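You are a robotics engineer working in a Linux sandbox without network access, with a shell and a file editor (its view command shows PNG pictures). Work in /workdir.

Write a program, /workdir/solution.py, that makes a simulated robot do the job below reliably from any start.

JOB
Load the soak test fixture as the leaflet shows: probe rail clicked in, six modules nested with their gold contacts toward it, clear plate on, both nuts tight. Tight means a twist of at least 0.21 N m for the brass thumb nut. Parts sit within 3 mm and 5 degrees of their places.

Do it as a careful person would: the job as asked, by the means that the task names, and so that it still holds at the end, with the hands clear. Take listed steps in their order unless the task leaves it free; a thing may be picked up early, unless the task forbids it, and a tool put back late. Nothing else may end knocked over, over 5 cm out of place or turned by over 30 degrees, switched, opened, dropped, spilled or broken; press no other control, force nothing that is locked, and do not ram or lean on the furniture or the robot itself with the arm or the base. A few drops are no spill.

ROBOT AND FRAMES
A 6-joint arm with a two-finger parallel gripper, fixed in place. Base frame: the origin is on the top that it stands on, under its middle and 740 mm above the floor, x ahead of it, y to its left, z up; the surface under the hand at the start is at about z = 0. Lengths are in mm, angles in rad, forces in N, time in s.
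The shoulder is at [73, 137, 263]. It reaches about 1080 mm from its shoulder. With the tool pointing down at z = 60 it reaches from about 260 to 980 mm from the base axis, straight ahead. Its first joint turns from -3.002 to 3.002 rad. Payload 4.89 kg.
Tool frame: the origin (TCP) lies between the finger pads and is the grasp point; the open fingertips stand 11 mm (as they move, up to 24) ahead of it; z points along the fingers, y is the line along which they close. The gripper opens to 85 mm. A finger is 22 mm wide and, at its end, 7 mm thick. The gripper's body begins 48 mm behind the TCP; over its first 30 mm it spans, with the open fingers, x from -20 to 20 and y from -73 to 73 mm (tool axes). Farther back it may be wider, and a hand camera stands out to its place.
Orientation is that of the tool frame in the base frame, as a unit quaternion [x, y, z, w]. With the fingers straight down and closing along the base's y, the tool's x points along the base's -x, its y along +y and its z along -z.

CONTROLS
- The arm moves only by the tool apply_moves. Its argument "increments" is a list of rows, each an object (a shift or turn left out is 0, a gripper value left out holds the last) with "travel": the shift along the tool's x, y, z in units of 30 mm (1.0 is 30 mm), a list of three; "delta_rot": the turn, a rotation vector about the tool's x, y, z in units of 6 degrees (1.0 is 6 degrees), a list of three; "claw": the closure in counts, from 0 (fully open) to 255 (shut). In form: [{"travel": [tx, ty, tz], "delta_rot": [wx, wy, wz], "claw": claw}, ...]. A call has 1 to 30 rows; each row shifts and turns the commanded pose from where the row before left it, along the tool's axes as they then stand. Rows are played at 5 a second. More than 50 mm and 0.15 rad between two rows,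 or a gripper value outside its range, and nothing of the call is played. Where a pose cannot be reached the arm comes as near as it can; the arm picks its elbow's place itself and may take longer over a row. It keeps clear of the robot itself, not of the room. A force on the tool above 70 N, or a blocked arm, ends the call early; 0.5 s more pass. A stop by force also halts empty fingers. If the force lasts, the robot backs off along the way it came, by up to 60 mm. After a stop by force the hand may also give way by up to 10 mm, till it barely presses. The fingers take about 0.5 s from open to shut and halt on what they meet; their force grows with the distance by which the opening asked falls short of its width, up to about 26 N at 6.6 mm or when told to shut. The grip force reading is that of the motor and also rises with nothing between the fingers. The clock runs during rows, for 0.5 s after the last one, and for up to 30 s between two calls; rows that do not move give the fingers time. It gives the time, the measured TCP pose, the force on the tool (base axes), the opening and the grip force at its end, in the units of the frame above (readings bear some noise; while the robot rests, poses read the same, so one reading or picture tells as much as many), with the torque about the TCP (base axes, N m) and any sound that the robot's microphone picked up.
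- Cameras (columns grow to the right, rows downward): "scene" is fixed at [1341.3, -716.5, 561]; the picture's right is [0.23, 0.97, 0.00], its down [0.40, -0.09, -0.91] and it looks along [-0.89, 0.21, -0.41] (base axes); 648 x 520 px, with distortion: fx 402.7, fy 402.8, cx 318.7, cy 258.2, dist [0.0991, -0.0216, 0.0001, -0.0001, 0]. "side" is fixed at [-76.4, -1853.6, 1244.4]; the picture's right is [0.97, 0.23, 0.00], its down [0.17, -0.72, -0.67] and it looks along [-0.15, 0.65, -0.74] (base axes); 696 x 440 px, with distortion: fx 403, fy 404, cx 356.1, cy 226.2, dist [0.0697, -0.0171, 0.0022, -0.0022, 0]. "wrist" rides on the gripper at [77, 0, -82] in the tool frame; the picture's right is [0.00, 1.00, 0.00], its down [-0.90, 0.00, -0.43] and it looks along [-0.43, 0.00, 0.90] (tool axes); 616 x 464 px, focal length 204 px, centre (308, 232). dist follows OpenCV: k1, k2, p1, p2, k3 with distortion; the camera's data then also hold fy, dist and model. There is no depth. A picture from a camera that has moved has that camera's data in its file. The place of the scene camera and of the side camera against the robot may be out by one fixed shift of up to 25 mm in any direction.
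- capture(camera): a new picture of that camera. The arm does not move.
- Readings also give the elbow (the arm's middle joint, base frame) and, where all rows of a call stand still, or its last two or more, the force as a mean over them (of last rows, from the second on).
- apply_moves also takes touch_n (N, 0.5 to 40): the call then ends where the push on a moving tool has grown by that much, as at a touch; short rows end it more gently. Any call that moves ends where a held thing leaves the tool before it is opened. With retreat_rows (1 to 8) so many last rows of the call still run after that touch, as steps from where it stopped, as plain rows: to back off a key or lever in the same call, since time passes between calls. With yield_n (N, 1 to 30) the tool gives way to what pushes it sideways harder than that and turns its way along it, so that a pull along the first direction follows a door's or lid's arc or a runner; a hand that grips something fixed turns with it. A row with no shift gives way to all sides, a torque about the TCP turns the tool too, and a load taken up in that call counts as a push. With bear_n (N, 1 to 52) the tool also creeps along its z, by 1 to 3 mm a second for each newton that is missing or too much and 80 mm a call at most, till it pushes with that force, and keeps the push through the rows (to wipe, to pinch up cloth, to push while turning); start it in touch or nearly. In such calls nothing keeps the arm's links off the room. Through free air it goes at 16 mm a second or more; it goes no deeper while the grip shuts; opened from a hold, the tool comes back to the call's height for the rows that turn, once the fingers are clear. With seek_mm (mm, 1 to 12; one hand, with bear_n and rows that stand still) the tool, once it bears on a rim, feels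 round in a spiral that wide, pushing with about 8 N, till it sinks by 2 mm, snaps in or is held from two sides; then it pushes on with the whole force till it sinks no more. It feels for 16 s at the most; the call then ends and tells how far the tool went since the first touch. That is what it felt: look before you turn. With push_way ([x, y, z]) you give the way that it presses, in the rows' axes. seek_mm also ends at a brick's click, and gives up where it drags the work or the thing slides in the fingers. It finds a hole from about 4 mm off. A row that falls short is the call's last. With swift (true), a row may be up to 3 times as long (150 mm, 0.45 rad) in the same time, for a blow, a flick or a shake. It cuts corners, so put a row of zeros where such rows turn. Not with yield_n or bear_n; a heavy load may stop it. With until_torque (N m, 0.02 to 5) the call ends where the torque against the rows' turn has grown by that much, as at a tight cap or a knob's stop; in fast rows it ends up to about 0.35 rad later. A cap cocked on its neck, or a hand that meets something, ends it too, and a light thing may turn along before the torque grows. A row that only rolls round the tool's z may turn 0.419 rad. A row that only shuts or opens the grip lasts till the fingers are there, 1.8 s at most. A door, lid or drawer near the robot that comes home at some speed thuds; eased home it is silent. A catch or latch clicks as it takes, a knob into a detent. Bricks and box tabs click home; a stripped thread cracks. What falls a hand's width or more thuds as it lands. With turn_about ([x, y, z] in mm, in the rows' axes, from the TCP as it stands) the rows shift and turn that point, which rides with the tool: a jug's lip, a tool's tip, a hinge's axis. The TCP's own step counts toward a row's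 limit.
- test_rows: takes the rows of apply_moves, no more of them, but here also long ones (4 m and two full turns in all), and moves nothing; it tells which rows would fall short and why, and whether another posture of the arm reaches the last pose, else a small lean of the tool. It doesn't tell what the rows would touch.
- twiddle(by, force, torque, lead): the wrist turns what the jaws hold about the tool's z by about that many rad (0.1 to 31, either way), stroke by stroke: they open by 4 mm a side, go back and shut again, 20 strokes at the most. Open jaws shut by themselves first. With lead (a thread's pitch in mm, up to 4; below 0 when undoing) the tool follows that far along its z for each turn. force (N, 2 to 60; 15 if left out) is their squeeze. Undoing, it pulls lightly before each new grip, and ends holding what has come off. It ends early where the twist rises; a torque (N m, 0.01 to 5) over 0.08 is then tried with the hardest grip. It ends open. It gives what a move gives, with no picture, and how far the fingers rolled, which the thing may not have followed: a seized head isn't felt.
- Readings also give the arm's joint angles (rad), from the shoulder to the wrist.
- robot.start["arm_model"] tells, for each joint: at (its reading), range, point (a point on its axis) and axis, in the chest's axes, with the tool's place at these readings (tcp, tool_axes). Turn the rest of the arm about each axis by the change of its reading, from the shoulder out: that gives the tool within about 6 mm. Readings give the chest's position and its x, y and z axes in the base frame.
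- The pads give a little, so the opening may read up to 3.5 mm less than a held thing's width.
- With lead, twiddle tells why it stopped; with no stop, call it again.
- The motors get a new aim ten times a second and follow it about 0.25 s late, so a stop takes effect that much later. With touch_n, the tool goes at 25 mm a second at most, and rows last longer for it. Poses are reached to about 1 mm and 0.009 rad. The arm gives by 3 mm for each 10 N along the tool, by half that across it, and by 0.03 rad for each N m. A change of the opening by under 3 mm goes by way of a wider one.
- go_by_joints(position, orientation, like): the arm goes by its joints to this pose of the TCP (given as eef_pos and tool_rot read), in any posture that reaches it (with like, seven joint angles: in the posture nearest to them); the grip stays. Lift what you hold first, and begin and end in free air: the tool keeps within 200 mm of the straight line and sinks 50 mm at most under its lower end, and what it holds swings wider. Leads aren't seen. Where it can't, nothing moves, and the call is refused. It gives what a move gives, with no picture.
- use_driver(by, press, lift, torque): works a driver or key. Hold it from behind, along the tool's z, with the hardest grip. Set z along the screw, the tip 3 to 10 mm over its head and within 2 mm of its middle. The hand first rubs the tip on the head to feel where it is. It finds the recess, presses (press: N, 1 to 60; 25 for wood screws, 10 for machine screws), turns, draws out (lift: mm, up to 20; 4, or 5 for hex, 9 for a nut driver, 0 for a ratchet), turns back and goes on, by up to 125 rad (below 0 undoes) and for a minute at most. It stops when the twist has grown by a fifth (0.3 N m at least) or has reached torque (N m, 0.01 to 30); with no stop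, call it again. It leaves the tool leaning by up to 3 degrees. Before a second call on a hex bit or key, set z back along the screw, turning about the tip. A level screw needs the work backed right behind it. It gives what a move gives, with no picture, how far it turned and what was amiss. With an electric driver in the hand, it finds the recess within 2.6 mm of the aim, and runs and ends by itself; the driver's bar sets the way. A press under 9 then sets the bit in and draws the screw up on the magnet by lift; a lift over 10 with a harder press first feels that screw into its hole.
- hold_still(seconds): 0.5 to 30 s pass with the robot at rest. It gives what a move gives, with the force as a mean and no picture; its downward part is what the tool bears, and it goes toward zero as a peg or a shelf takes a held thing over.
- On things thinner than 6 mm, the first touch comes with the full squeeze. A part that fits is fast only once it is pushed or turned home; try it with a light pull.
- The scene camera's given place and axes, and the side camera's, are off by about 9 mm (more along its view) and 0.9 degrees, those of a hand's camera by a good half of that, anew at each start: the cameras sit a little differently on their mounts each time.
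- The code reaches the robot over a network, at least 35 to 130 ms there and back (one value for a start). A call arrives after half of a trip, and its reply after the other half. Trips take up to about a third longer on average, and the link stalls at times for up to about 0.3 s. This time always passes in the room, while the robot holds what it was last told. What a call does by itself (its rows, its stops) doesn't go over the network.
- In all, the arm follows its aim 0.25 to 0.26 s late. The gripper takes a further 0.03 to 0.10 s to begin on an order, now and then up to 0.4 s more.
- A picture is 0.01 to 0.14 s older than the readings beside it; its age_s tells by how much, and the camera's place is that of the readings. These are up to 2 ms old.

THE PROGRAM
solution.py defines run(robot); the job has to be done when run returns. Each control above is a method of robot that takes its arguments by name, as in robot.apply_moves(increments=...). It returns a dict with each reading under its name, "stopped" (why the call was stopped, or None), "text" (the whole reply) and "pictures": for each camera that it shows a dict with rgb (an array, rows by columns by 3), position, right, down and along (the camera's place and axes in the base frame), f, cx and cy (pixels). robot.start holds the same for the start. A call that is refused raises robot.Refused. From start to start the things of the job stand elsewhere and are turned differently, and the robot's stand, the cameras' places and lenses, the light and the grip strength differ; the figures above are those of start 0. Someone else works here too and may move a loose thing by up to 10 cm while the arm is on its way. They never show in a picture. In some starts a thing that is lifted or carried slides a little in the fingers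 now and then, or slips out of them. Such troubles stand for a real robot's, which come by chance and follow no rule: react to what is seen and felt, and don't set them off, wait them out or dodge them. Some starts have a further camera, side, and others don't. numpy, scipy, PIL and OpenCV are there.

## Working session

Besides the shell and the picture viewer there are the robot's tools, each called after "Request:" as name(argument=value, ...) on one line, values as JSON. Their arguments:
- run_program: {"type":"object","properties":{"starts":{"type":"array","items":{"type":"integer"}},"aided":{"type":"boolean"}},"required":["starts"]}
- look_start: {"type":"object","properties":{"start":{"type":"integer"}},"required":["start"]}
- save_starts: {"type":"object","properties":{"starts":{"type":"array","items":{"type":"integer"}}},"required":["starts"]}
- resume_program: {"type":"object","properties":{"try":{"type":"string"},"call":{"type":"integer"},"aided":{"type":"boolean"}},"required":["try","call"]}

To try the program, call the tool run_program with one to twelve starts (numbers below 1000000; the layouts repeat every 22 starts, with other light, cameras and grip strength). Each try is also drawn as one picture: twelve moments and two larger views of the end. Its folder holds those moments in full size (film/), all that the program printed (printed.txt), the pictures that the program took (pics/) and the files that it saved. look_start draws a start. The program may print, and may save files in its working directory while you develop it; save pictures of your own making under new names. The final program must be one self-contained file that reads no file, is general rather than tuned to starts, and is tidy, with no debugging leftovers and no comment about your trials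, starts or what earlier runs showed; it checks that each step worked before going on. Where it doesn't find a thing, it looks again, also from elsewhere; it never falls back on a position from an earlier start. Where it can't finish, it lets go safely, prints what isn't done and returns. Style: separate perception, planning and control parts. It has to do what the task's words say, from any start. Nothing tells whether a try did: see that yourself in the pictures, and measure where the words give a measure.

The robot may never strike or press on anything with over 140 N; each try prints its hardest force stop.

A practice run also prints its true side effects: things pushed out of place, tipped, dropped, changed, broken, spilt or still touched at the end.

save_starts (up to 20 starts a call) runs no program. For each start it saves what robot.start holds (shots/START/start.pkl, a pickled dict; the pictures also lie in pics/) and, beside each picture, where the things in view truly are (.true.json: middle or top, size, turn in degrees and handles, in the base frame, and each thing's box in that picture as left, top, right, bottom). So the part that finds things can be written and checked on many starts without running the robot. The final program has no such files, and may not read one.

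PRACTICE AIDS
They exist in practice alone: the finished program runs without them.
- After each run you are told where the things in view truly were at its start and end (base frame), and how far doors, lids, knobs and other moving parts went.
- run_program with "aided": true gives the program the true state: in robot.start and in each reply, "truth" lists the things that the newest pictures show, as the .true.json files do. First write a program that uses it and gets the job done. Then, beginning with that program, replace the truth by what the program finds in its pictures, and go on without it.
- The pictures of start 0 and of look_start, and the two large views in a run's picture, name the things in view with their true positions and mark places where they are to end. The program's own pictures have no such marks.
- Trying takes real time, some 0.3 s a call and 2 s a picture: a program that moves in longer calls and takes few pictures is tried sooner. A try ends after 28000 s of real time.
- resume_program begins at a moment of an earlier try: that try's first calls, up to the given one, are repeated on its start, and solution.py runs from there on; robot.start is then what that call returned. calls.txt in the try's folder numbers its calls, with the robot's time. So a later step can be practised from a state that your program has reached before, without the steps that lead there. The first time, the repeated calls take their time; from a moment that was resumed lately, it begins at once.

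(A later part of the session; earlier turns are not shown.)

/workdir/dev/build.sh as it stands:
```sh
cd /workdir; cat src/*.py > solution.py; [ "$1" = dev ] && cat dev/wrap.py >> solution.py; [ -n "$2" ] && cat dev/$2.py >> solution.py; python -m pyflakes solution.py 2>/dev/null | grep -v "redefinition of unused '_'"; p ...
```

```bash
cd /workdir && mkdir -p tmp/src_shove && cp src/*.py tmp/src_shove/ && cp tmp/src_048/*.py src/ && bash dev/build.sh && cmp solution.py tmp/solution_048.py && echo identical && sed -n 1,520p solution.py
```

```text
2144 solution.py
identical
"""Loads the soak test fixture: probe rail, six modules, clear plate and two thumb nuts.

Everything is found with the hand camera. The file has four parts: geometry, perception,
planning and control."""

import contextlib
import functools
import itertools
import math

import cv2
import numpy as np
from numpy.lib.stride_tricks import sliding_window_view
from scipy import fft, ndimage
from scipy.spatial import ConvexHull

# =====================================================================================
# Geometry (mm and rad; poses are 4 x 4 matrices)
# =====================================================================================

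UP = np.array([0.0, 0.0, 1.0])
FINGERS_DOWN = np.diag([-1.0, 1.0, -1.0])
ALL_ROUND = np.arange(12) * np.pi / 6


def rotation(vector):
    """The matrix of a rotation vector."""
    x, y, z = (float(value) for value in vector)
    angle = max(math.hypot(x, y, z), 1e-12)
    x, y, z, c, s = x / angle, y / angle, z / angle, math.cos(angle), math.sin(angle)
    t = 1 - c
    return np.array([[c + x * x * t, x * y * t - z * s, x * z * t + y * s],
                     [x * y * t + z * s, c + y * y * t, y * z * t - x * s],
                     [x * z * t - y * s, y * z * t + x * s, c + z * z * t]])


def rotation_vector(matrix):
    axis = np.array([matrix[2, 1] - matrix[1, 2], matrix[0, 2] - matrix[2, 0], matrix[1, 0] - matrix[0, 1]]) / 2
    sine, cosine = math.hypot(*axis), (matrix[0, 0] + matrix[1, 1] + matrix[2, 2] - 1) / 2
    if cosine < -0.99:
        return cv2.Rodrigues(np.ascontiguousarray(matrix[:3, :3]))[0].ravel()
    return axis * math.atan2(sine, cosine) / max(sine, 1e-12)


def quaternion_matrix(quaternion):
    axis, w = np.array(quaternion[:3], float), quaternion[3]
    size = np.linalg.norm(axis)
    return rotation(axis * 2 * np.arctan2(size, w) / max(size, 1e-12))


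def nearest_rotation(matrix):
    u, _, v = np.linalg.svd(np.asarray(matrix, float))
    return u @ v


def pose(place=(0, 0, 0), yaw=0.0, axes=None):
    result = np.eye(4)
    result[:3, :3] = rotation(UP * yaw) @ (np.eye(3) if axes is None else axes)
    result[:3, 3] = place
    return result


def tool_pose(place, yaw, pitch=0.0, roll=0.0):
    """Fingers down, then pitched about the line along which they close and rolled across it."""
    return pose(place, yaw, rotation([roll, 0, 0]) @ rotation([0, pitch, 0]) @ FINGERS_DOWN)


def shifted(frame, offset):
    result = frame.copy()
    result[:3, 3] += offset
    return result


def transform(frame, points):
    return np.asarray(points, float) @ frame[:3, :3].T + frame[:3, 3]


def inverse(frame):
    return pose(-frame[:3, :3].T @ frame[:3, 3], axes=frame[:3, :3].T)


def yaw_of(frame):
    """The turn about the vertical that is left when the frame's tilt is taken out."""
    return np.arctan2(frame[1, 0] - frame[0, 1], frame[0, 0] + frame[1, 1])


def tilt_of(frame):
    return np.arccos(np.clip(frame[2, 2], -1, 1))


def wrap(angle, period=2 * np.pi):
    return (angle + period / 2) % period - period / 2


def heading(angle):
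    return np.array([np.cos(angle), np.sin(angle), 0.0])


def flat_distance(a, b):
    return float(np.hypot(a[0] - b[0], a[1] - b[1]))


def box_corners(x, y, z):
    return np.array([(a, b, c) for a in x for b in y for c in z], float)


def plane_grid(frame, half_sizes, cell):
    """A grid of points in a frame's x-y plane, with rows along its x."""
    x, y = np.meshgrid(*(np.arange(-half, half + cell / 2, cell) for half in half_sizes))
    return transform(frame, np.dstack([x, y, 0 * x]))


def turn_down(direction):
    """The least rotation that makes a direction point down."""
    direction = np.array(direction) / np.linalg.norm(direction)
    axis = np.cross(direction, -UP) + [1e-9, 0, 0]
    return rotation(axis / np.linalg.norm(axis) * np.arccos(-direction[2]))


def rod_corners(start, end, radius):
    ring = np.array([radius * heading(angle) for angle in ALL_ROUND]) @ turn_down(end - start)
    return np.r_[start + ring, end + ring]


def all_attitudes(step):
    """Rotations spread evenly over all that there are, about a step apart."""
    count = int(4 * np.pi / step ** 2)
    heights, turns = 1 - (2 * np.arange(count) + 1) / count, np.arange(count) * np.pi * (3 - np.sqrt(5))
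    tilts = [turn_down(np.sqrt(1 - z * z) * heading(turn) + z * UP) for z, turn in zip(heights, turns)]
    return np.array([rotation(UP * yaw) @ tilt for tilt in tilts for yaw in np.arange(0, 2 * np.pi, step)])


# =====================================================================================
# The things of the job, as solids with their foot at z = 0
# =====================================================================================

TONES = {"steel": 0.42, "fin": 0.5, "label": 0.95, "print": 0.62, "black": 0.1, "screw": 0.7, "gold": 0.55,
         "white": 0.9, "hole": 0.15, "red": 0.3, "glass": 0.5, "rim": 0.8, "foam": 0.4, "deck": 0.2, "clutter": 0.4,
         "tray": 0.5, "background": 0.45}


class Shape:
    """Flat faces, grouped into patches that each show one colour in a picture."""

    def __init__(self):
        self.faces, self.normals, self.patch_of, self.patches = [], [], [], [("background", 0)]

    def face(self, corners, normal, patch):
        if patch not in self.patches:
            self.patches.append(patch)
        self.faces.append(np.array(corners, float))
        self.normals.append(np.array(normal, float))
        self.patch_of.append(self.patches.index(patch))

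    def prism(self, material, profile, axis, low, high, shaded=True):
        """A counter-clockwise convex profile, drawn out along one axis."""
        def lift(points, height):
            return np.roll(np.c_[np.reshape(points, (-1, 2)), np.full(len(points), height)], axis + 1, axis=1)

        def add(corners, normal):
            self.face(corners, normal, (material, tuple(np.round(normal, 1)) if shaded else 0))

        profile = np.array(profile, float)
        add(lift(profile, high), np.eye(3)[axis])
        if high > low:
            add(lift(profile, low), -np.eye(3)[axis])
            for a, b in zip(profile, np.roll(profile, -1, axis=0)):
                outward = lift([[b[1] - a[1], a[0] - b[0]]], 0)[0] / np.linalg.norm(b - a)
                add(np.r_[lift([a, b], low), lift([b, a], high)], outward)

    def box(self, material, x, y, z, shaded=True):
        (x0, x1), (y0, y1) = sorted(x), sorted(y)
        self.prism(material, [(x0, y0), (x1, y0), (x1, y1), (x0, y1)], 2, *z, shaded)

    def cylinder(self, material, centre, radius, axis, low, high, sides=12):
        angles = np.arange(sides) * 2 * np.pi / sides
        radius *= np.sqrt(2 * np.pi / sides / np.sin(2 * np.pi / sides))
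        self.prism(material, np.c_[np.cos(angles), np.sin(angles)] * radius + centre, axis, low, high, False)

    def finish(self, spacing):
        """Closes the shape, and marks points at this spacing along the edges of its faces."""
        self.corners = np.concatenate(self.faces)
        self.starts = np.cumsum([0] + [len(face) for face in self.faces])
        self.normals, self.patch_of = np.array(self.normals), np.array(self.patch_of)
        self.hull = self.corners[ConvexHull(self.corners).vertices]
        self.middle = (self.corners.min(0) + self.corners.max(0)) / 2
        self.materials = np.array([material for material, _ in self.patches])
        self.tones = np.array([TONES[material] for material in self.materials], np.float32)
        marks = []
        for number, face in enumerate(self.faces):
            for a, b in zip(face, np.roll(face, -1, axis=0)):
                count = max(1, round(np.linalg.norm(b - a) / spacing))
                marks += [np.r_[a + (b - a) * (k + 0.5) / count, (b - a) / np.linalg.norm(b - a), face.mean(0), number]
                          for k in range(count)]
        marks = np.array(marks)
        self.marks, self.tangents, self.inward = marks[:, :3], marks[:, 3:6], marks[:, 6:9]
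        self.face_of = marks[:, 9].astype(int)
        return self


def module_shape():
    """The gold contacts are at -y, the top label and the black connector at +y."""
    shape = Shape()
    shape.prism("steel", [(-19.8, 0), (15, 0), (15, 23.6), (-14, 23.6), (-19.8, 14)], 0, -12.3, 12.3)
    shape.box("steel", (-12.3, 12.3), (15, 19.8), (0, 14))
    shape.box("black", (-8.3, 8.3), (15, 19.6), (14, 21.8), False)
    shape.box("label", (-5.6, 5.6), (6.4, 14.9), (23.8, 23.8), False)
    shape.box("print", (-4, 4), (8.1, 13.2), (23.9, 23.9), False)
    shape.box("print", (-5.8, 5.8), (19.8, 20), (3.6, 12.4), False)
    shape.cylinder("gold", (10.6, 0), 3.3, 1, -20.2, -19.8, 8)
    for side in (-1, 1):
        shape.box("fin", (6 * side, 10 * side), (-12.3, 11.4), (23.6, 28))
        shape.box("print", (12.3 * side, 12.5 * side), (-3.6, 17), (7.5, 19.2), False)
        shape.cylinder("screw", (-11.6, 16), 3.8, 0, *sorted((12.3 * side, 15.3 * side)), 8)
    return shape.finish(1.5)


def rail_shape():
    shape = Shape()
    shape.box("white", (-99, 99), (-12, 12), (0, 26))
    for side in (-1, 1):
        shape.cylinder("hole", (88 * side, 0), 3.3, 2, -0.1, 26.1)
    for x in NEST_COLUMNS:
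        shape.cylinder("clutter", (12, x), 6, 1, -20, 20, 6)
    return shape.finish(3)


def plate_shape():
    shape = Shape()
    shape.box("glass", (-130, 130), (-56, 56), (6, 6), False)
    shape.box("red", (-39, 39), (-8, 8), (14, 38))
    for side in (-1, 1):
        shape.box("rim", (-130.4, 130.4), (54.8 * side, 56.4 * side), (6, 14), False)
        shape.box("rim", (128.8 * side, 130.4 * side), (-56.4, 56.4), (6, 14), False)
        shape.cylinder("hole", (POST_X * side, 0), 4.7, 2, 6.1, 14)
        for x in NEST_COLUMNS:
            shape.cylinder("foam", (x, NEST_Y * side), 11, 2, 6.1, 6.1, 16)
    return shape.finish(4)


def nut_shape():
    """A knurled disc on a short hub."""
    shape = Shape()
    shape.cylinder("gold", (0, 0), 8, 2, 0, 3, 16)
    shape.cylinder("screw", (0, 0), 14, 2, 3.1, 13.9, 20)
    for z in (3, 13.9):
        shape.cylinder("gold", (0, 0), 14, 2, z, z + 0.1, 20)
    shape.cylinder("hole", (0, 0), 4.5, 2, -0.1, 14.1)
    return shape.finish(1.5)


def hub_shape():
    shape = Shape()
    shape.cylinder("gold", (0, 0), 8, 2, 0, 3, 16)
    return shape.finish(1.5)


def fixture_shape():
    """The name label is on the +y side."""
    shape = Shape()
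    shape.box("deck", (-140, 140), (-78, 78), (0, DECK_Z))
    shape.box("clutter", (-52, 52), (78, 78.2), (1, 13), False)
    for k in range(6):
        shape.box("gold", (8 * k - 22, 8 * k - 18), (-4, 4), (14.3, 14.3), False)
    for side in (-1, 1):
        shape.box("clutter", (-80, 80), (17 * side, 70 * side), (DECK_Z, 25), False)
        shape.cylinder("clutter", (88 * side, 0), 4, 2, DECK_Z, 28, 6)
        shape.cylinder("clutter", (POST_X * side, 0), 9, 2, DECK_Z, STUD_TOP, 6)
        for y in (-66, 66):
            shape.cylinder("screw", (128 * side, y), 5, 2, DECK_Z, 17.8)
    return shape.finish(4)


def tray_shape():
    shape = Shape()
    shape.box("tray", (-110, 110), (-80, 80), (0, 9), False)
    return shape.finish(6)


def leaflet_shape():
    """The printed face rises from its foot at y = 0 toward -y."""
    shape = Shape()
    shape.prism("white", [(-LEAFLET_DEPTH, 0), (0, 0), (-LEAFLET_DEPTH, LEAFLET_HEIGHT)], 0,
                -LEAFLET_WIDTH / 2, LEAFLET_WIDTH / 2)
    return shape.finish(8)


NEST_COLUMNS, NEST_Y, NEST_FLOOR = (-60.0, 0.0, 60.0), 42.5, 16.0
DECK_Z, POST_X, POST_SHOULDER, STUD_TOP = 14.0, 116.0, 50.0, 68.0
LEAFLET_WIDTH, LEAFLET_DEPTH, LEAFLET_HEIGHT = 420.0, 193.0, 265.0
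PLATE_Z, PLATE_TOP = 44.0, 58.0
NUT_WIDTH, NUT_PITCH, NUT_RUN = 28.0, 1.25, 7.0
TRAY_FLOOR, BENCH_SIZE = 4.0, np.array([1200.0, 800.0])
FULLY_OPEN, FINGER_HALF_WIDTH, PAD_CENTRE = 85.0, 11.0, np.array([0.0, 0.0, 17.0])
SHAPES = {"module": module_shape(), "rail": rail_shape(), "plate": plate_shape(), "nut": nut_shape(),
          "hub": hub_shape(), "fixture": fixture_shape(), "tray": tray_shape(), "leaflet": leaflet_shape()}

# The places in the fixture's frame, in the leaflet's order, each as the poses that a part may have there.
# A nut's place is where it meets the top of its stud.
PLACES = {
    "rail": [[pose(UP * DECK_Z, yaw) for yaw in (0, np.pi)]],
    "module": [[pose((x, side * NEST_Y, NEST_FLOOR), np.pi * (side < 0))] for side in (-1, 1) for x in NEST_COLUMNS],
    "plate": [[pose(UP * PLATE_Z, yaw) for yaw in (0, np.pi)]],
    "nut": [[pose((x, 0, PLATE_TOP + NUT_RUN), yaw) for yaw in ALL_ROUND] for x in (-POST_X, POST_X)],
}

# The same things as a few boxes each, for keeping clear of them. The fingers take a part by its first box.
BOXES = {
    "module": [((-12, 12), (-20, 20), (0, 28)), ((-16, 16), (-16, -7.5), (12, 20))],
    "rail": [((-99, 99), (-12, 12), (0, 26))] + [((x - 5, x + 5), (-20.5, 20.5), (7, 18)) for x in NEST_COLUMNS],
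    "plate": [((-39, 39), (-8, 8), (14, 38)), ((-130, 130), (-56, 56), (0, 14))],
    "nut": [((-13, 13), (-13, 13), (0, 14))],
    "tray": [((-110, 110), (-80, 80), (0, TRAY_FLOOR))]
            + [((-112, 112), (74 * side, 82 * side), (0, 10)) for side in (-1, 1)]
            + [((104 * side, 112 * side), (-82, 82), (0, 10)) for side in (-1, 1)],
    "fixture": [((-140, 140), (-78, 78), (0, DECK_Z + 1)), ((-92, 92), (-4, 4), (DECK_Z, 27))]
               + [((-80, 80), (20 * side, 70 * side), (DECK_Z, 24.5)) for side in (-1, 1)]
               + [((107 * side, 125 * side), (-9, 9), (DECK_Z, POST_SHOULDER)) for side in (-1, 1)]
               + [((112 * side, 120 * side), (-4, 4), (POST_SHOULDER, STUD_TOP)) for side in (-1, 1)],
    "robot": [((-117, 152), (-214, 137), (60, 102)), ((-20, 140), (-80, 80), (100, 330)),
              ((-125, -65), (-198, -138), (100, 1000))],
}
ROBOT_STAND = [box_corners(*box) for box in BOXES["robot"]]
LEAFLET_UPPER_PART = SHAPES["leaflet"].hull * [1, 0.82, 0.82] + [0, -0.18 * LEAFLET_DEPTH, 0.18 * LEAFLET_HEIGHT]
GRIP_SIZES = {"module": (24, 39.5, 28), "rail": (198, 24, 26), "plate": (78, 16, 24), "nut": (28, 28, 12.5)}


def body_points(kind):
    """Points all through the boxes of a part."""
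    return np.concatenate([box_corners(*(np.linspace(low, high, int((high - low) / 12) + 2) for low, high in box))
                           for box in BOXES[kind]])


def lying(kind, underside):
    """A part's pose, with its middle over the origin, where this direction of its own points down."""
    frame = pose(axes=turn_down(underside))
    middle, hull = transform(frame, SHAPES[kind].middle), transform(frame, SHAPES[kind].hull)
    return shifted(frame, -np.r_[middle[:2], hull[:, 2].min()])


def rests(kind, *ranks):
    return [(rank, lying(kind, underside)) for rank, undersides in enumerate(ranks) for underside in undersides]


# The ways in which a part can be left on the bench, ranked from the handiest: upright; askew, so that it
# rocks upright; on an end or a side; upside down.
RESTS = {"module": rests("module", [-UP], [(0, 0.6, -1), (0, -0.6, -1), (0.4, 0, -1), (-0.4, 0, -1)],
                         [(0, 1, 0), (1, 0.15, 0), (-1, 0.15, 0)], [UP]),
         "rail": rests("rail", [-UP], [], [(1, 0, 0), (-1, 0, 0)], [UP]),
         "plate": rests("plate", [-UP]),
         "nut": rests("nut", [-UP], [0.5 * heading(yaw) - UP for yaw in ALL_ROUND], map(heading, ALL_ROUND), [UP])}
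RAIL_OVERTURNED, NUT_OVERTURNED = lying("rail", UP), shifted(lying("nut", UP), 3 * UP)

# =====================================================================================
# Perception: pictures, and fitting a shape to them
# =====================================================================================

CAMERA_ON_TOOL = pose((77, 0, -82), axes=nearest_rotation([[0, -0.903, -0.43], [1, 0, 0], [0, -0.43, 0.903]]))


def fingertip_reach(opening):
    """How far the fingertips stand ahead of the TCP."""
    return float(np.interp(opening, [16, 28, 44, 60, 85], [24.2, 23.7, 22.0, 18.9, 10.9]))


def smooth(image, sigma):
    return cv2.GaussianBlur(image, (0, 0), sigma, borderType=cv2.BORDER_REPLICATE) if sigma > 0 else image


def ramp(value, low, high):
    return np.clip((value - low) / (high - low), 0, 1).astype(np.float32)


class Mount:
    """Where the hand camera truly sits on the tool."""

    def __init__(self):
        self.frame = CAMERA_ON_TOOL


class View:
    """One picture of the hand camera, with the tool's pose and the colour classes of its pixels."""

    def __init__(self, picture, place, opening, mount):
        self.focal, self.centre = picture["f"], np.array([picture["cx"], picture["cy"]]) - 0.5
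        axes = nearest_rotation(np.transpose([picture["right"], picture["down"], picture["along"]]))
        self.tool = pose(place, axes=axes @ CAMERA_ON_TOOL[:3, :3].T)
        self.mount, self.earlier = mount, None
        self.rgb = np.asarray(picture["rgb"])
        self.size = np.array(self.rgb.shape[1::-1])
        self.clear = 1 - self.hand_mask(opening)
        self.grey = self.rgb.mean(axis=2, dtype=np.float32)
        self.maps = {name: image.astype(np.float16) for name, image in self.colour_classes().items()}
        self.solid = 1 - ramp(self.maps["bench"] + self.maps["tray"], 0, 1)

    def colour_classes(self):
        """A map from 0 to 1 for each colour that matters. The grey hand in the picture gives the white balance."""
        red, green, blue = np.moveaxis(smooth(np.float32(self.rgb), 0.7), 2, 0)
        hand = np.s_[-15:, self.size[0] // 4:-self.size[0] // 4]
        tints = [(a - b) / ((red + green + blue) / 3 + floor)
                 for a, b, floor in ((blue, red, 60), (red, green, 60), (green, blue, 60), (red, green, 15))]
        cool, rosy, warm, ruddy = [tint - np.median(tint[hand]) for tint in tints]
        blueness = cool / np.clip(np.percentile(cool[self.clear > 0], 85), 0.11, 0.25)
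        maps = {"bench": ramp(blueness, 0.25, 0.6), "gold": ramp(warm, 0.12, 0.22), "red": ramp(ruddy, 0.35, 0.5)}
        maps["tray"] = ramp(rosy, 0.08, 0.17) * ramp(-warm, -0.08, -0.02) * (1 - maps["red"])
        maps["plain"] = 1 - np.clip(sum(maps.values()), 0, 1)
        blue_parts = self.grey[maps["bench"] > 0.9]
        level = np.median(blue_parts if blue_parts.size > 500 else self.grey)
        maps["white"] = maps["plain"] * ramp(self.grey / level, 1.05, 1.35)
        return maps

    @property
    def camera(self):
        return self.tool @ self.mount.frame

    def pixels(self, in_camera):
        return in_camera[..., :2] / np.maximum(in_camera[..., 2:], 1.0) * self.focal + self.centre

    def project(self, points):
        return self.pixels(transform(inverse(self.camera), points))

    def hand_mask(self, opening):
        mask = np.zeros(self.size[::-1], np.uint8)
        inner, tip = opening / 2 - 0.5, fingertip_reach(opening) + 1
        solids = [box_corners((-8, 20), (-40, 40), (-51, -70))]
        for side in (-1, 1):
            finger = box_corners((-12, 12), (side * inner, side * (inner + 11)), (tip, -60))
            solids.append(np.r_[finger, box_corners([20], [side * 73], (-45, -70))])
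        for solid in solids:
            outline = self.pixels(transform(inverse(self.mount.frame), solid))
            cv2.fillConvexPoly(mask, cv2.convexHull(np.round(outline).astype(np.int32)), 1)
        return mask.astype(np.float32)

    def hide(self, solids):
        """Marks the pixels that these convex solids cover as not clear."""
        mask = np.zeros(self.size[::-1], np.uint8)
        for solid in solids:
            points = transform(inverse(self.camera), solid)
            front, back = points[points[:, 2] >= 10], points[points[:, 2] < 10]
            cuts = [a + (b - a) * (a[2] - 10) / (a[2] - b[2]) for a in front for b in back]
            if len(front):
                outline = np.round(self.pixels(np.vstack([front] + cuts))).astype(np.int32)
                cv2.fillConvexPoly(mask, cv2.convexHull(outline), 1)
        self.clear = self.clear * (1 - cv2.dilate(mask, np.ones((9, 9), np.uint8)))

    def sample(self, image, points):
        """The image's values at a grid of points in the room; 0 outside the picture."""
        at = self.project(points).astype(np.float32)
        return cv2.remap(np.float32(image), at[..., 0], at[..., 1], cv2.INTER_LINEAR)

    def shows(self, points):
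        """The share of these points that lie in the clear part of the picture."""
        ahead = transform(inverse(self.camera), points)[:, 2] > 20
        return float(np.mean(self.sample(self.clear, points[None])[0] * ahead))

    def borders(self, points):
        """The borders seen on a grid of points, as complex numbers that turn twice as fast as a border's normal."""
        down, along = np.gradient(np.log(smooth(self.sample(self.rgb, points), 0.7) + 15), axis=(0, 1))
        field = np.mean((along + 1j * down) ** 2, axis=2)
        field *= ramp(np.sqrt(np.abs(field)), 0.012, 0.05) / (np.abs(field) + 1e-12) * self.sample(self.clear, points)
        if self.earlier is not None:
            field *= 1 - np.clip((field * self.earlier.borders(points).conj()).real / (np.abs(field) ** 2 + 1e-3), 0, 1)
        return field

    def compare(self, earlier, height):
        """Leaves out the borders that an earlier view from the same place shows too, and maps the new ones."""
        self.earlier, camera = earlier, self.camera
        pixels = np.dstack(np.meshgrid(*map(np.arange, self.size)))
        rays = np.dstack([(pixels - self.centre) / self.focal, np.ones(self.size[::-1])]) @ camera[:3, :3].T
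        points = camera[:3, 3] + rays * (height - camera[2, 3]) / np.minimum(rays[..., 2:], -0.05)
        self.maps["new"] = np.abs(self.borders(points)).astype(np.float32)

    def window(self, shape, relative, margin):
        """The part of the picture that holds a shape, as (corner, size), or None."""
        points = transform(relative, shape.hull)
        if points[:, 2].min() < 15:
            return None
        outline = self.pixels(points)
        low = np.maximum(np.floor(outline.min(0) - margin), 0).astype(int)
        high = np.minimum(np.ceil(outline.max(0) + margin), self.size).astype(int)
        return (low, high - low) if (high - low).min() > 2 * margin else None

    def render(self, shape, relative, window, scale):
        """Patch numbers and inverse depths of a shape that stands at `relative` in the camera's frame."""
        corner, size = window
        points = transform(relative, shape.corners)
        normals = shape.normals @ relative[:3, :3].T
        offsets = np.sum(normals * points[shape.starts[:-1]], axis=1)
        outline = (self.pixels(points) - corner + 0.5) * scale - 0.5
        rays = [(((np.arange(size[i] * scale) + 0.5) / scale - 0.5 + corner[i] - self.centre[i]) / self.focal)
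                .astype(np.float32) for i in (0, 1)]
        patches = np.zeros(size[::-1] * scale, np.uint8)
        nearness = np.zeros(size[::-1] * scale, np.float32)
        for i in np.flatnonzero(offsets < -1):
            polygon = outline[shape.starts[i]:shape.starts[i + 1]]
            x0, y0 = np.maximum(polygon.min(0), 0).astype(int)
            x1, y1 = np.minimum(polygon.max(0) + 1, size * scale).astype(int)
            if x1 <= x0 or y1 <= y0:
                continue
            xs, ys = np.arange(x0, x1, dtype=np.float32), np.arange(y0, y1, dtype=np.float32)[:, None]
            edges = (np.roll(polygon, -1, axis=0) - polygon).astype(np.float32)
            sense = np.sign(np.sum(polygon[:, 0] * edges[:, 1] - polygon[:, 1] * edges[:, 0]))
            a, b, c = (normals[i] / offsets[i]).astype(np.float32)
            near = a * rays[0][x0:x1] + (b * rays[1][y0:y1, None] + c)
            shown = near > nearness[y0:y1, x0:x1]
            for (px, py), (ex, ey) in zip(polygon.tolist(), (edges * sense).tolist()):
                shown &= ex * (ys - py) >= ey * (xs - px)
            patches[y0:y1, x0:x1][shown] = shape.patch_of[i]
            np.copyto(nearness[y0:y1, x0:x1], near, where=shown)
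        return patches, nearness


def crop(image, window):
    (x, y), (width, height) = window
    return image[y:y + height, x:x + width]


def shrink(image, window):
    return cv2.resize(image, tuple(int(n) for n in window[1]), interpolation=cv2.INTER_AREA)
```

```bash
cd /workdir && cat src/q_job.py | head -420
```

```text
# =====================================================================================
# Control: the job
# =====================================================================================

SURVEY_HEIGHT = 460.0
VIEWING_DISTANCES = {"module": 180.0, "nut": 180.0, "rail": 250.0, "plate": 280.0}
NAMES = {"rail": "probe rail", "module": "module", "plate": "clear plate", "nut": "thumb nut"}
ATTEMPTS_PER_PART, SECONDS_PER_PART = 24, 3000
SEATING_TORQUE = 0.15

# The torque that a nut is wrung with comes down stroke by stroke, in case the pads slip on it before that.
TIGHT_TORQUES = (0.4,) * 7 + (0.36, 0.33, 0.3, 0.28, 0.26, 0.24, 0.23, 0.22) + (0.21,) * 4


class Unfinished(Exception):
    """The job cannot be taken any further."""


class Job:
    def __init__(self, robot):
        self.arm, self.mount = Arm(robot), Mount()
        self.scene = self.planner = None
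        self.load = self.held = self.taken_from = None
        self.fixture_views = []

    # ---- getting about

    def router(self):
        return self.planner.router(self.arm.opening, self.load and self.load.kind, self.held)

    def leave(self):
        """Gets the hand into free air."""
        for _ in range(2):
            way = self.router().way_out(self.arm.tool, backward=self.load is None)
            way = way[1:] if way else [shifted(self.arm.tool, UP * 40)]
            if np.linalg.norm(way[-1][:3, 3] - self.arm.tool[:3, 3]) < 4 or self.arm.creep(way, force=14):
                return
        raise Setback("the hand caught on something")

    def route(self, router, onward):
        """A way through free air to the first of these poses from which the arm can go on through the rest, or None."""
        ways = router.transits(self.arm.tool, onward[0], self.scene.fixture[:3, 3])
        return next((way for way in itertools.islice(ways, 3) if self.arm.can_follow(way + onward[1:])), None)

    def travel(self, onward):
        """Goes to the first of these poses if there is a route; tells whether it got there."""
        way = self.route(self.router(), onward)
        return way is not None and self.arm.follow(way)

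    # ---- looking

    def look(self):
        view = View(self.arm.picture(), self.arm.tool[:3, 3], self.arm.opening, self.mount)
        view.hide(self.arm.kinematics.upper_arm(self.arm.joints))
        view.hide(ROBOT_STAND if self.scene is None else self.scene.screens())
        return view

    def look_at(self, place, distance, count=2):
        """Views of a place from several sides."""
        self.leave()
        if self.arm.opening < FULLY_OPEN - 3:
            self.arm.open(FULLY_OPEN)
        views = []
        for _ in range(count):
            options = (tool for tool in self.router().viewpoints(self.arm.tool, place, distance)
                       if all(abs(wrap(tool_yaw(tool) - tool_yaw(view.tool))) > 1.3
                              or flat_distance((tool @ CAMERA_ON_TOOL)[:3, 3], view.camera[:3, 3]) > 0.5 * distance
                              for view in views))
            if any(self.travel([tool]) for tool in itertools.islice(options, 15)):
                views.append(self.look())
        return views

    def look_round(self):
        """Finds the fixture from high above, and gives the views taken."""
        arm, views = self.arm, []
        start = arm.tool[:3, 3] * [1, 1, 0]
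        for rise, swing in ((0, 0), (60, 0.4), (60, -0.4), (100, 0.8), (100, -0.8)):
            arm.follow([shifted(arm.tool, UP * (SURVEY_HEIGHT + rise - arm.tool[2, 3]))])
            place = rotation(UP * swing) @ start + UP * (SURVEY_HEIGHT + rise)
            for turn in np.radians([-135, -45, 45, 135]):
                tool = tool_pose(place, arm.kinematics.azimuth(place) - 0.25 + turn)
                if arm.can_follow([tool]) and arm.follow([tool]):
                    views.append(self.look())
            fixture = find_fixture(views[-8:], self.mount) if views else None
            if fixture is not None:
                return fixture, views
        raise Unfinished("the fixture was not found")

    def survey(self):
        """Finds the fixture and what stands round it, and measures how the camera sits on the hand."""
        fixture, views = self.look_round()
        self.scene = scene = Scene(fixture, views)
        self.planner = Planner(self.arm.kinematics, scene)
        for view in views:
            view.hide(scene.screens())
        for distance, reaches in ((330, (4, 2.5, 1.5)), (210, (3, 2, 1.5, 1.5))):
            self.fixture_views = self.look_at(scene.fixture[:3, 3], distance, 4)
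            views += self.fixture_views
            scene.fixture = calibrate(scene.fixture, views, self.mount, reaches)
        for x in (-310, 310):
            views += self.look_at(transform(scene.fixture, (x, 0, 0)), 340)
        scene.tray = find_tray(views, scene.fixture, scene.bench)
        scene.search(views)
        self.sweep(330, lambda: not any(map(scene.missing, PLACES)))

    def sweep(self, distance, found):
        """Looks over the bench patch by patch, outward from the hand, till `found` tells that it is enough."""
        scene = self.scene
        lines = [np.linspace(low, high, 2 * round((high - low) / distance) + 1)[1::2] for low, high in scene.bench.T]
        patches = list(transform(scene.fixture, box_corners(*lines, [0])))
        while patches and not found():
            patches.sort(key=lambda patch: flat_distance(patch, self.arm.tool[:3, 3]))
            patch = patches.pop(0)
            views = self.look_at(patch, distance)
            if views:
                scene.update(views, patch, 0.7 * distance)

    def search_everywhere(self, kind):
        """Looks all over for a part of a kind: standing at first, then lying anyhow."""
        scene = self.scene
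        for distance in (330, 240, 280):
            if kind in scene.fallen:
                self.search_fixture(kind)
            self.sweep(distance, lambda: scene.of_kind(kind))
            if scene.of_kind(kind):
                return
            scene.fallen.add(kind)

    def find(self, kind):
        """The loose parts of a kind. If none is known it searches; those in doubt then get another chance."""
        scene = self.scene
        if scene.of_kind(kind):
            return scene.of_kind(kind)
        self.search_everywhere(kind)
        found = scene.of_kind(kind)
        doubtful = [part for part in scene.loose if part.kind == kind and part.in_doubt]
        for part in doubtful:
            part.in_doubt = False
        if not found and not doubtful:
            raise Unfinished(f"no {kind} was found")
        return found or doubtful

    def inspect(self, part):
        """Measures a loose part and its neighbours from near; tells whether it is still there."""
        distance = VIEWING_DISTANCES[part.kind]
        views = self.look_at(part.place, distance, 2 if part.stands else 4)
        if not part.seen_best_in(views):
            views += self.look_at(part.place, 1.4 * distance, 4)
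        if views:
            self.scene.update(views, part.place, 0.75 * distance)
        return part in self.scene.loose

    def find_fallen(self, part):
        """Looks for a part that has left the fingers; the hand may have gone on a little since it fell."""
        self.scene.fallen.add(part.kind)
        place = self.arm.tool[:3, 3] * [1, 1, 0]
        place += (part.place - place) * [1, 1, 0] * 70 / max(70, flat_distance(part.place, place))
        views = self.look_at(place, 230, 3)
        if views:
            self.scene.update(views, place, 150)
        self.search_fixture(part.kind)

    def search_fixture(self, kind):
        """Looks for a missing part on the fixture, from where the fixture was last seen in good order."""
        views = []
        for earlier in self.fixture_views:
            if self.scene.missing(kind) and self.travel([earlier.tool]):
                self.arm.settle(earlier.tool, 0.5)
                views.append(self.look())
                views[-1].compare(earlier, 25)
        if views:
            self.scene.search(views, self.scene.fixture[:3, 3], 200)

    # ---- handling

    def choose(self, kind):
        """The next transfer toward getting a part of this kind into its place."""
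        planner = self.planner
        part = planner.next_part(self.find(kind))
        if not self.inspect(part):
            raise Setback(f"the {kind} is not where it was")
        for transfer in planner.transfers(part):
            if self.route(planner.router(transfer.opening), transfer.way_in):
                return transfer
        part.tried_grasps.append(None)
        part.in_doubt = part.tried_grasps.count(None) % 3 == 0
        planner.berth /= 2.5
        raise Setback(f"there is no way to take the {kind}")

    def pick(self, transfer):
        arm, part, grasp, way = self.arm, transfer.part, transfer.grasp, transfer.way_in
        part.tried_grasps.append(grasp)
        arm.open(transfer.opening)
        if not self.travel(way):
            raise Setback(f"the {part.kind} is out of reach")
        arm.settle(way[0], 1.5)
        if part.stands and has_moved(part, self.look()):
            raise Setback(f"the {part.kind} has been moved")
        if not arm.creep(way[1:], force=6, step=4):
            raise Setback(f"the fingers met something near the {part.kind}")
        arm.settle(way[-1], 0.8)
        if not arm.grip(grasp.width, 0.6 * grasp.spare + 4 * (not transfer.final)):
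            arm.open(transfer.opening)
            raise Setback(f"the fingers missed the {part.kind}")
        self.scene.loose.remove(part)
        self.load, self.held, self.taken_from = part, grasp.held(arm.tool, part.frame), part.frame
        self.leave()

    def measure_load(self):
        self.held = held_pose(self.load.kind, self.held, self.look())

    def carry_over(self, goal):
        """Brings the load above a goal, and measures how it then lies in the fingers."""
        way = self.router().way_out(shifted(goal @ inverse(self.held), UP * HOVER_HEIGHTS[self.load.kind]))
        if way is None or not self.travel(way[::-1]) or not self.arm.creep(way[-2::-1]):
            raise Setback(f"there is no way for the {self.load.kind}")
        self.measure_load()

    def release(self):
        self.load = self.held = None
        self.arm.open(self.arm.opening + RELEASE_GAP)

    def set_down(self, goal):
        """Leaves the load on the bench."""
        self.carry_over(goal)
        self.arm.creep([shifted(goal @ inverse(self.held), UP * 8)], force=5, step=3)
        self.arm.push(-UP * 12, force=3)
        self.scene.loose.append(left_at(self.load.kind, goal))
        self.release()

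    def seat(self, goal):
        """Lowers the load into its place; tells whether it went home."""
        arm, kind = self.arm, self.load.kind
        tool = goal @ inverse(self.held)
        hovering, poised = shifted(tool, UP * HOVER_HEIGHTS[kind]), shifted(tool, UP * (ENTRY_HEIGHTS[kind] + 4))
        if not arm.can_follow([hovering, tool]) or self.planner.router(arm.opening).clearance(tool) < -1.5:
            return False
        arm.creep([hovering, poised], force=5, step=3)
        arm.settle(poised, 0.5, span=np.abs(SHAPES[kind].hull).max())
        arm.heard = ""
        arm.push(-UP * (ENTRY_HEIGHTS[kind] + 10), force=6)
        if arm.tool[2, 3] - tool[2, 3] > 3:
            arm.feel_in(6 if kind == "nut" else 12)
        if arm.tool[2, 3] - tool[2, 3] > (3 if kind == "nut" else 6):
            return False
        if kind == "rail":
            for force in (12, 20, 30):
                if "snap" not in arm.heard:
                    arm.push(-UP * 15, force, step=1)
            return "snap" in arm.heard
        return True

    def tighten(self, goal):
        """Spins the nut in the fingers down its stud and wrings it; tells whether three strokes met a tight twist."""
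        arm, part = self.arm, self.load
        self.load = self.held = None
        self.scene.fitted.append(part)
        part.frame = shifted(goal, -UP * NUT_RUN)
        lowest_grip = part.frame[:3, 3] + UP * (4 + fingertip_reach(NUT_WIDTH))
        to_go, travel_per_rad = NUT_RUN, NUT_PITCH / (2 * np.pi)
        for _ in range(12):
            to_go -= travel_per_rad * arm.spin(min(to_go / travel_per_rad, 15), NUT_PITCH)
            arm.make_room_for_stroke()
            grip = tool_pose(lowest_grip + UP * to_go, tool_yaw(arm.tool))
            if to_go < 0.2:
                break
            arm.close_in(grip)
        seated = any(arm.wring(grip, SEATING_TORQUE) for _ in range(20))
        strokes = (arm.wring(grip, torque) for torque in TIGHT_TORQUES)
        return seated and all(any(strokes) for _ in range(3))

    def insert(self, goal):
        """Puts the load in its place in the fixture, and gives the part."""
        part = self.load
        self.carry_over(goal)
        for _ in range(3):
            if self.seat(goal):
                break
            height = (self.arm.tool @ self.held)[2, 3] - goal[2, 3]
            self.arm.creep([shifted(self.arm.tool, UP * (HOVER_HEIGHTS[part.kind] - height))], force=25)
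            self.measure_load()
        else:
            if part.kind == "rail" and "rail" in self.scene.fallen:
                # It looks the same upside down, but then it does not click.
                self.held = self.held @ RAIL_OVERTURNED
            raise Setback(f"the {part.kind} did not go into its place")
        if part.kind == "nut":
            if not self.tighten(goal):
                raise Unfinished("a nut did not get tight")
        else:
            self.release()
            self.scene.fitted.append(part)
            part.frame = goal
        return part

    def confirm(self, part):
        """Checks in pictures that a part sits in its place."""
        views = self.look_at(self.scene.fixture[:3, 3] + UP * 25, 215, 4)
        further_looks = (self.look_at(part.place, stretch * VIEWING_DISTANCES[part.kind], 3) for stretch in (1, 1.2))
        if any(is_in_place(part, look) for look in itertools.chain([views], further_looks)):
            self.fixture_views = views
            return
        if part.kind in ("rail", "nut"):
            raise Unfinished(f"the {part.kind} does not sit in its place")
        self.scene.fitted.remove(part)
        self.scene.loose.append(part)
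        self.scene.fallen.add(part.kind)
        raise Setback(f"the {part.kind} does not sit in its place")

    def recover(self):
        """Ends a failed attempt with an empty hand in free air."""
        for _ in range(3):
            try:
                if self.load is not None and self.arm.held_width is None:
                    part, self.load, self.held = self.load, None, None
                    self.find_fallen(part)
                self.leave()
                if self.load is not None:
                    self.load.frame = self.arm.tool @ self.held
                    goal = self.planner.parking(self.load, self.held, self.arm.held_width, self.arm.tool)
                    self.set_down(self.taken_from if goal is None else goal)
                    self.leave()
                return
            except Setback:
                pass
        raise Unfinished("the hand could not be freed")

    def install(self, kind):
        """Gets one part of this kind into the fixture, trying again after each setback."""
        touched, self.planner.berth, deadline = [], 1.0, self.arm.time + SECONDS_PER_PART
        for _ in range(ATTEMPTS_PER_PART):
            if self.arm.time > deadline:
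                break
            try:
                while touched:
                    self.inspect(touched.pop())
                transfer = self.choose(kind)
                touched.append(transfer.part)
                self.pick(transfer)
                touched.clear()
                if transfer.final:
                    self.confirm(self.insert(transfer.goal))
                    return
                self.set_down(transfer.goal)
            except Setback as setback:
                print(f"Trying again: {setback}.")
                self.recover()
        raise Unfinished(f"the {kind} could not be put in")

    def stand_clear(self):
        """Lets go of what the hand holds and lifts it clear of the work."""
        with contextlib.suppress(Setback, Unfinished, self.arm.robot.Refused):
            if self.scene is not None:
                self.recover()
                self.look_at(self.scene.fixture[:3, 3], 330, 1)


def run(robot):
    job = Job(robot)
    steps = [(kind, NAMES[kind] + f" {number + 1}" * (len(places) > 1))
             for kind, places in PLACES.items() for number in range(len(places))]
    try:
        job.survey()
        while steps:
            job.install(steps[0][0])
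            print(f"Done: {steps.pop(0)[1]}.")
    except (Unfinished, Setback, robot.Refused) as reason:
        print(f"Stopped: {reason}. Not done: {', '.join(name for _, name in steps)}.")
    job.stand_clear()
```

```bash
cd /workdir && sed -n '421,800p' src/q_job.py; grep -n -i -E "truth|open\(\"|pickle|imwrite|trial|start [0-9]|debug|TODO" solution.py; grep -n "print(" solution.py; awk 'length>120' solution.py | wc -l
```

```text
2121:                print(f"Trying again: {setback}.")
2141:            print(f"Done: {steps.pop(0)[1]}.")
2143:        print(f"Stopped: {reason}. Not done: {', '.join(name for _, name in steps)}.")
0
```

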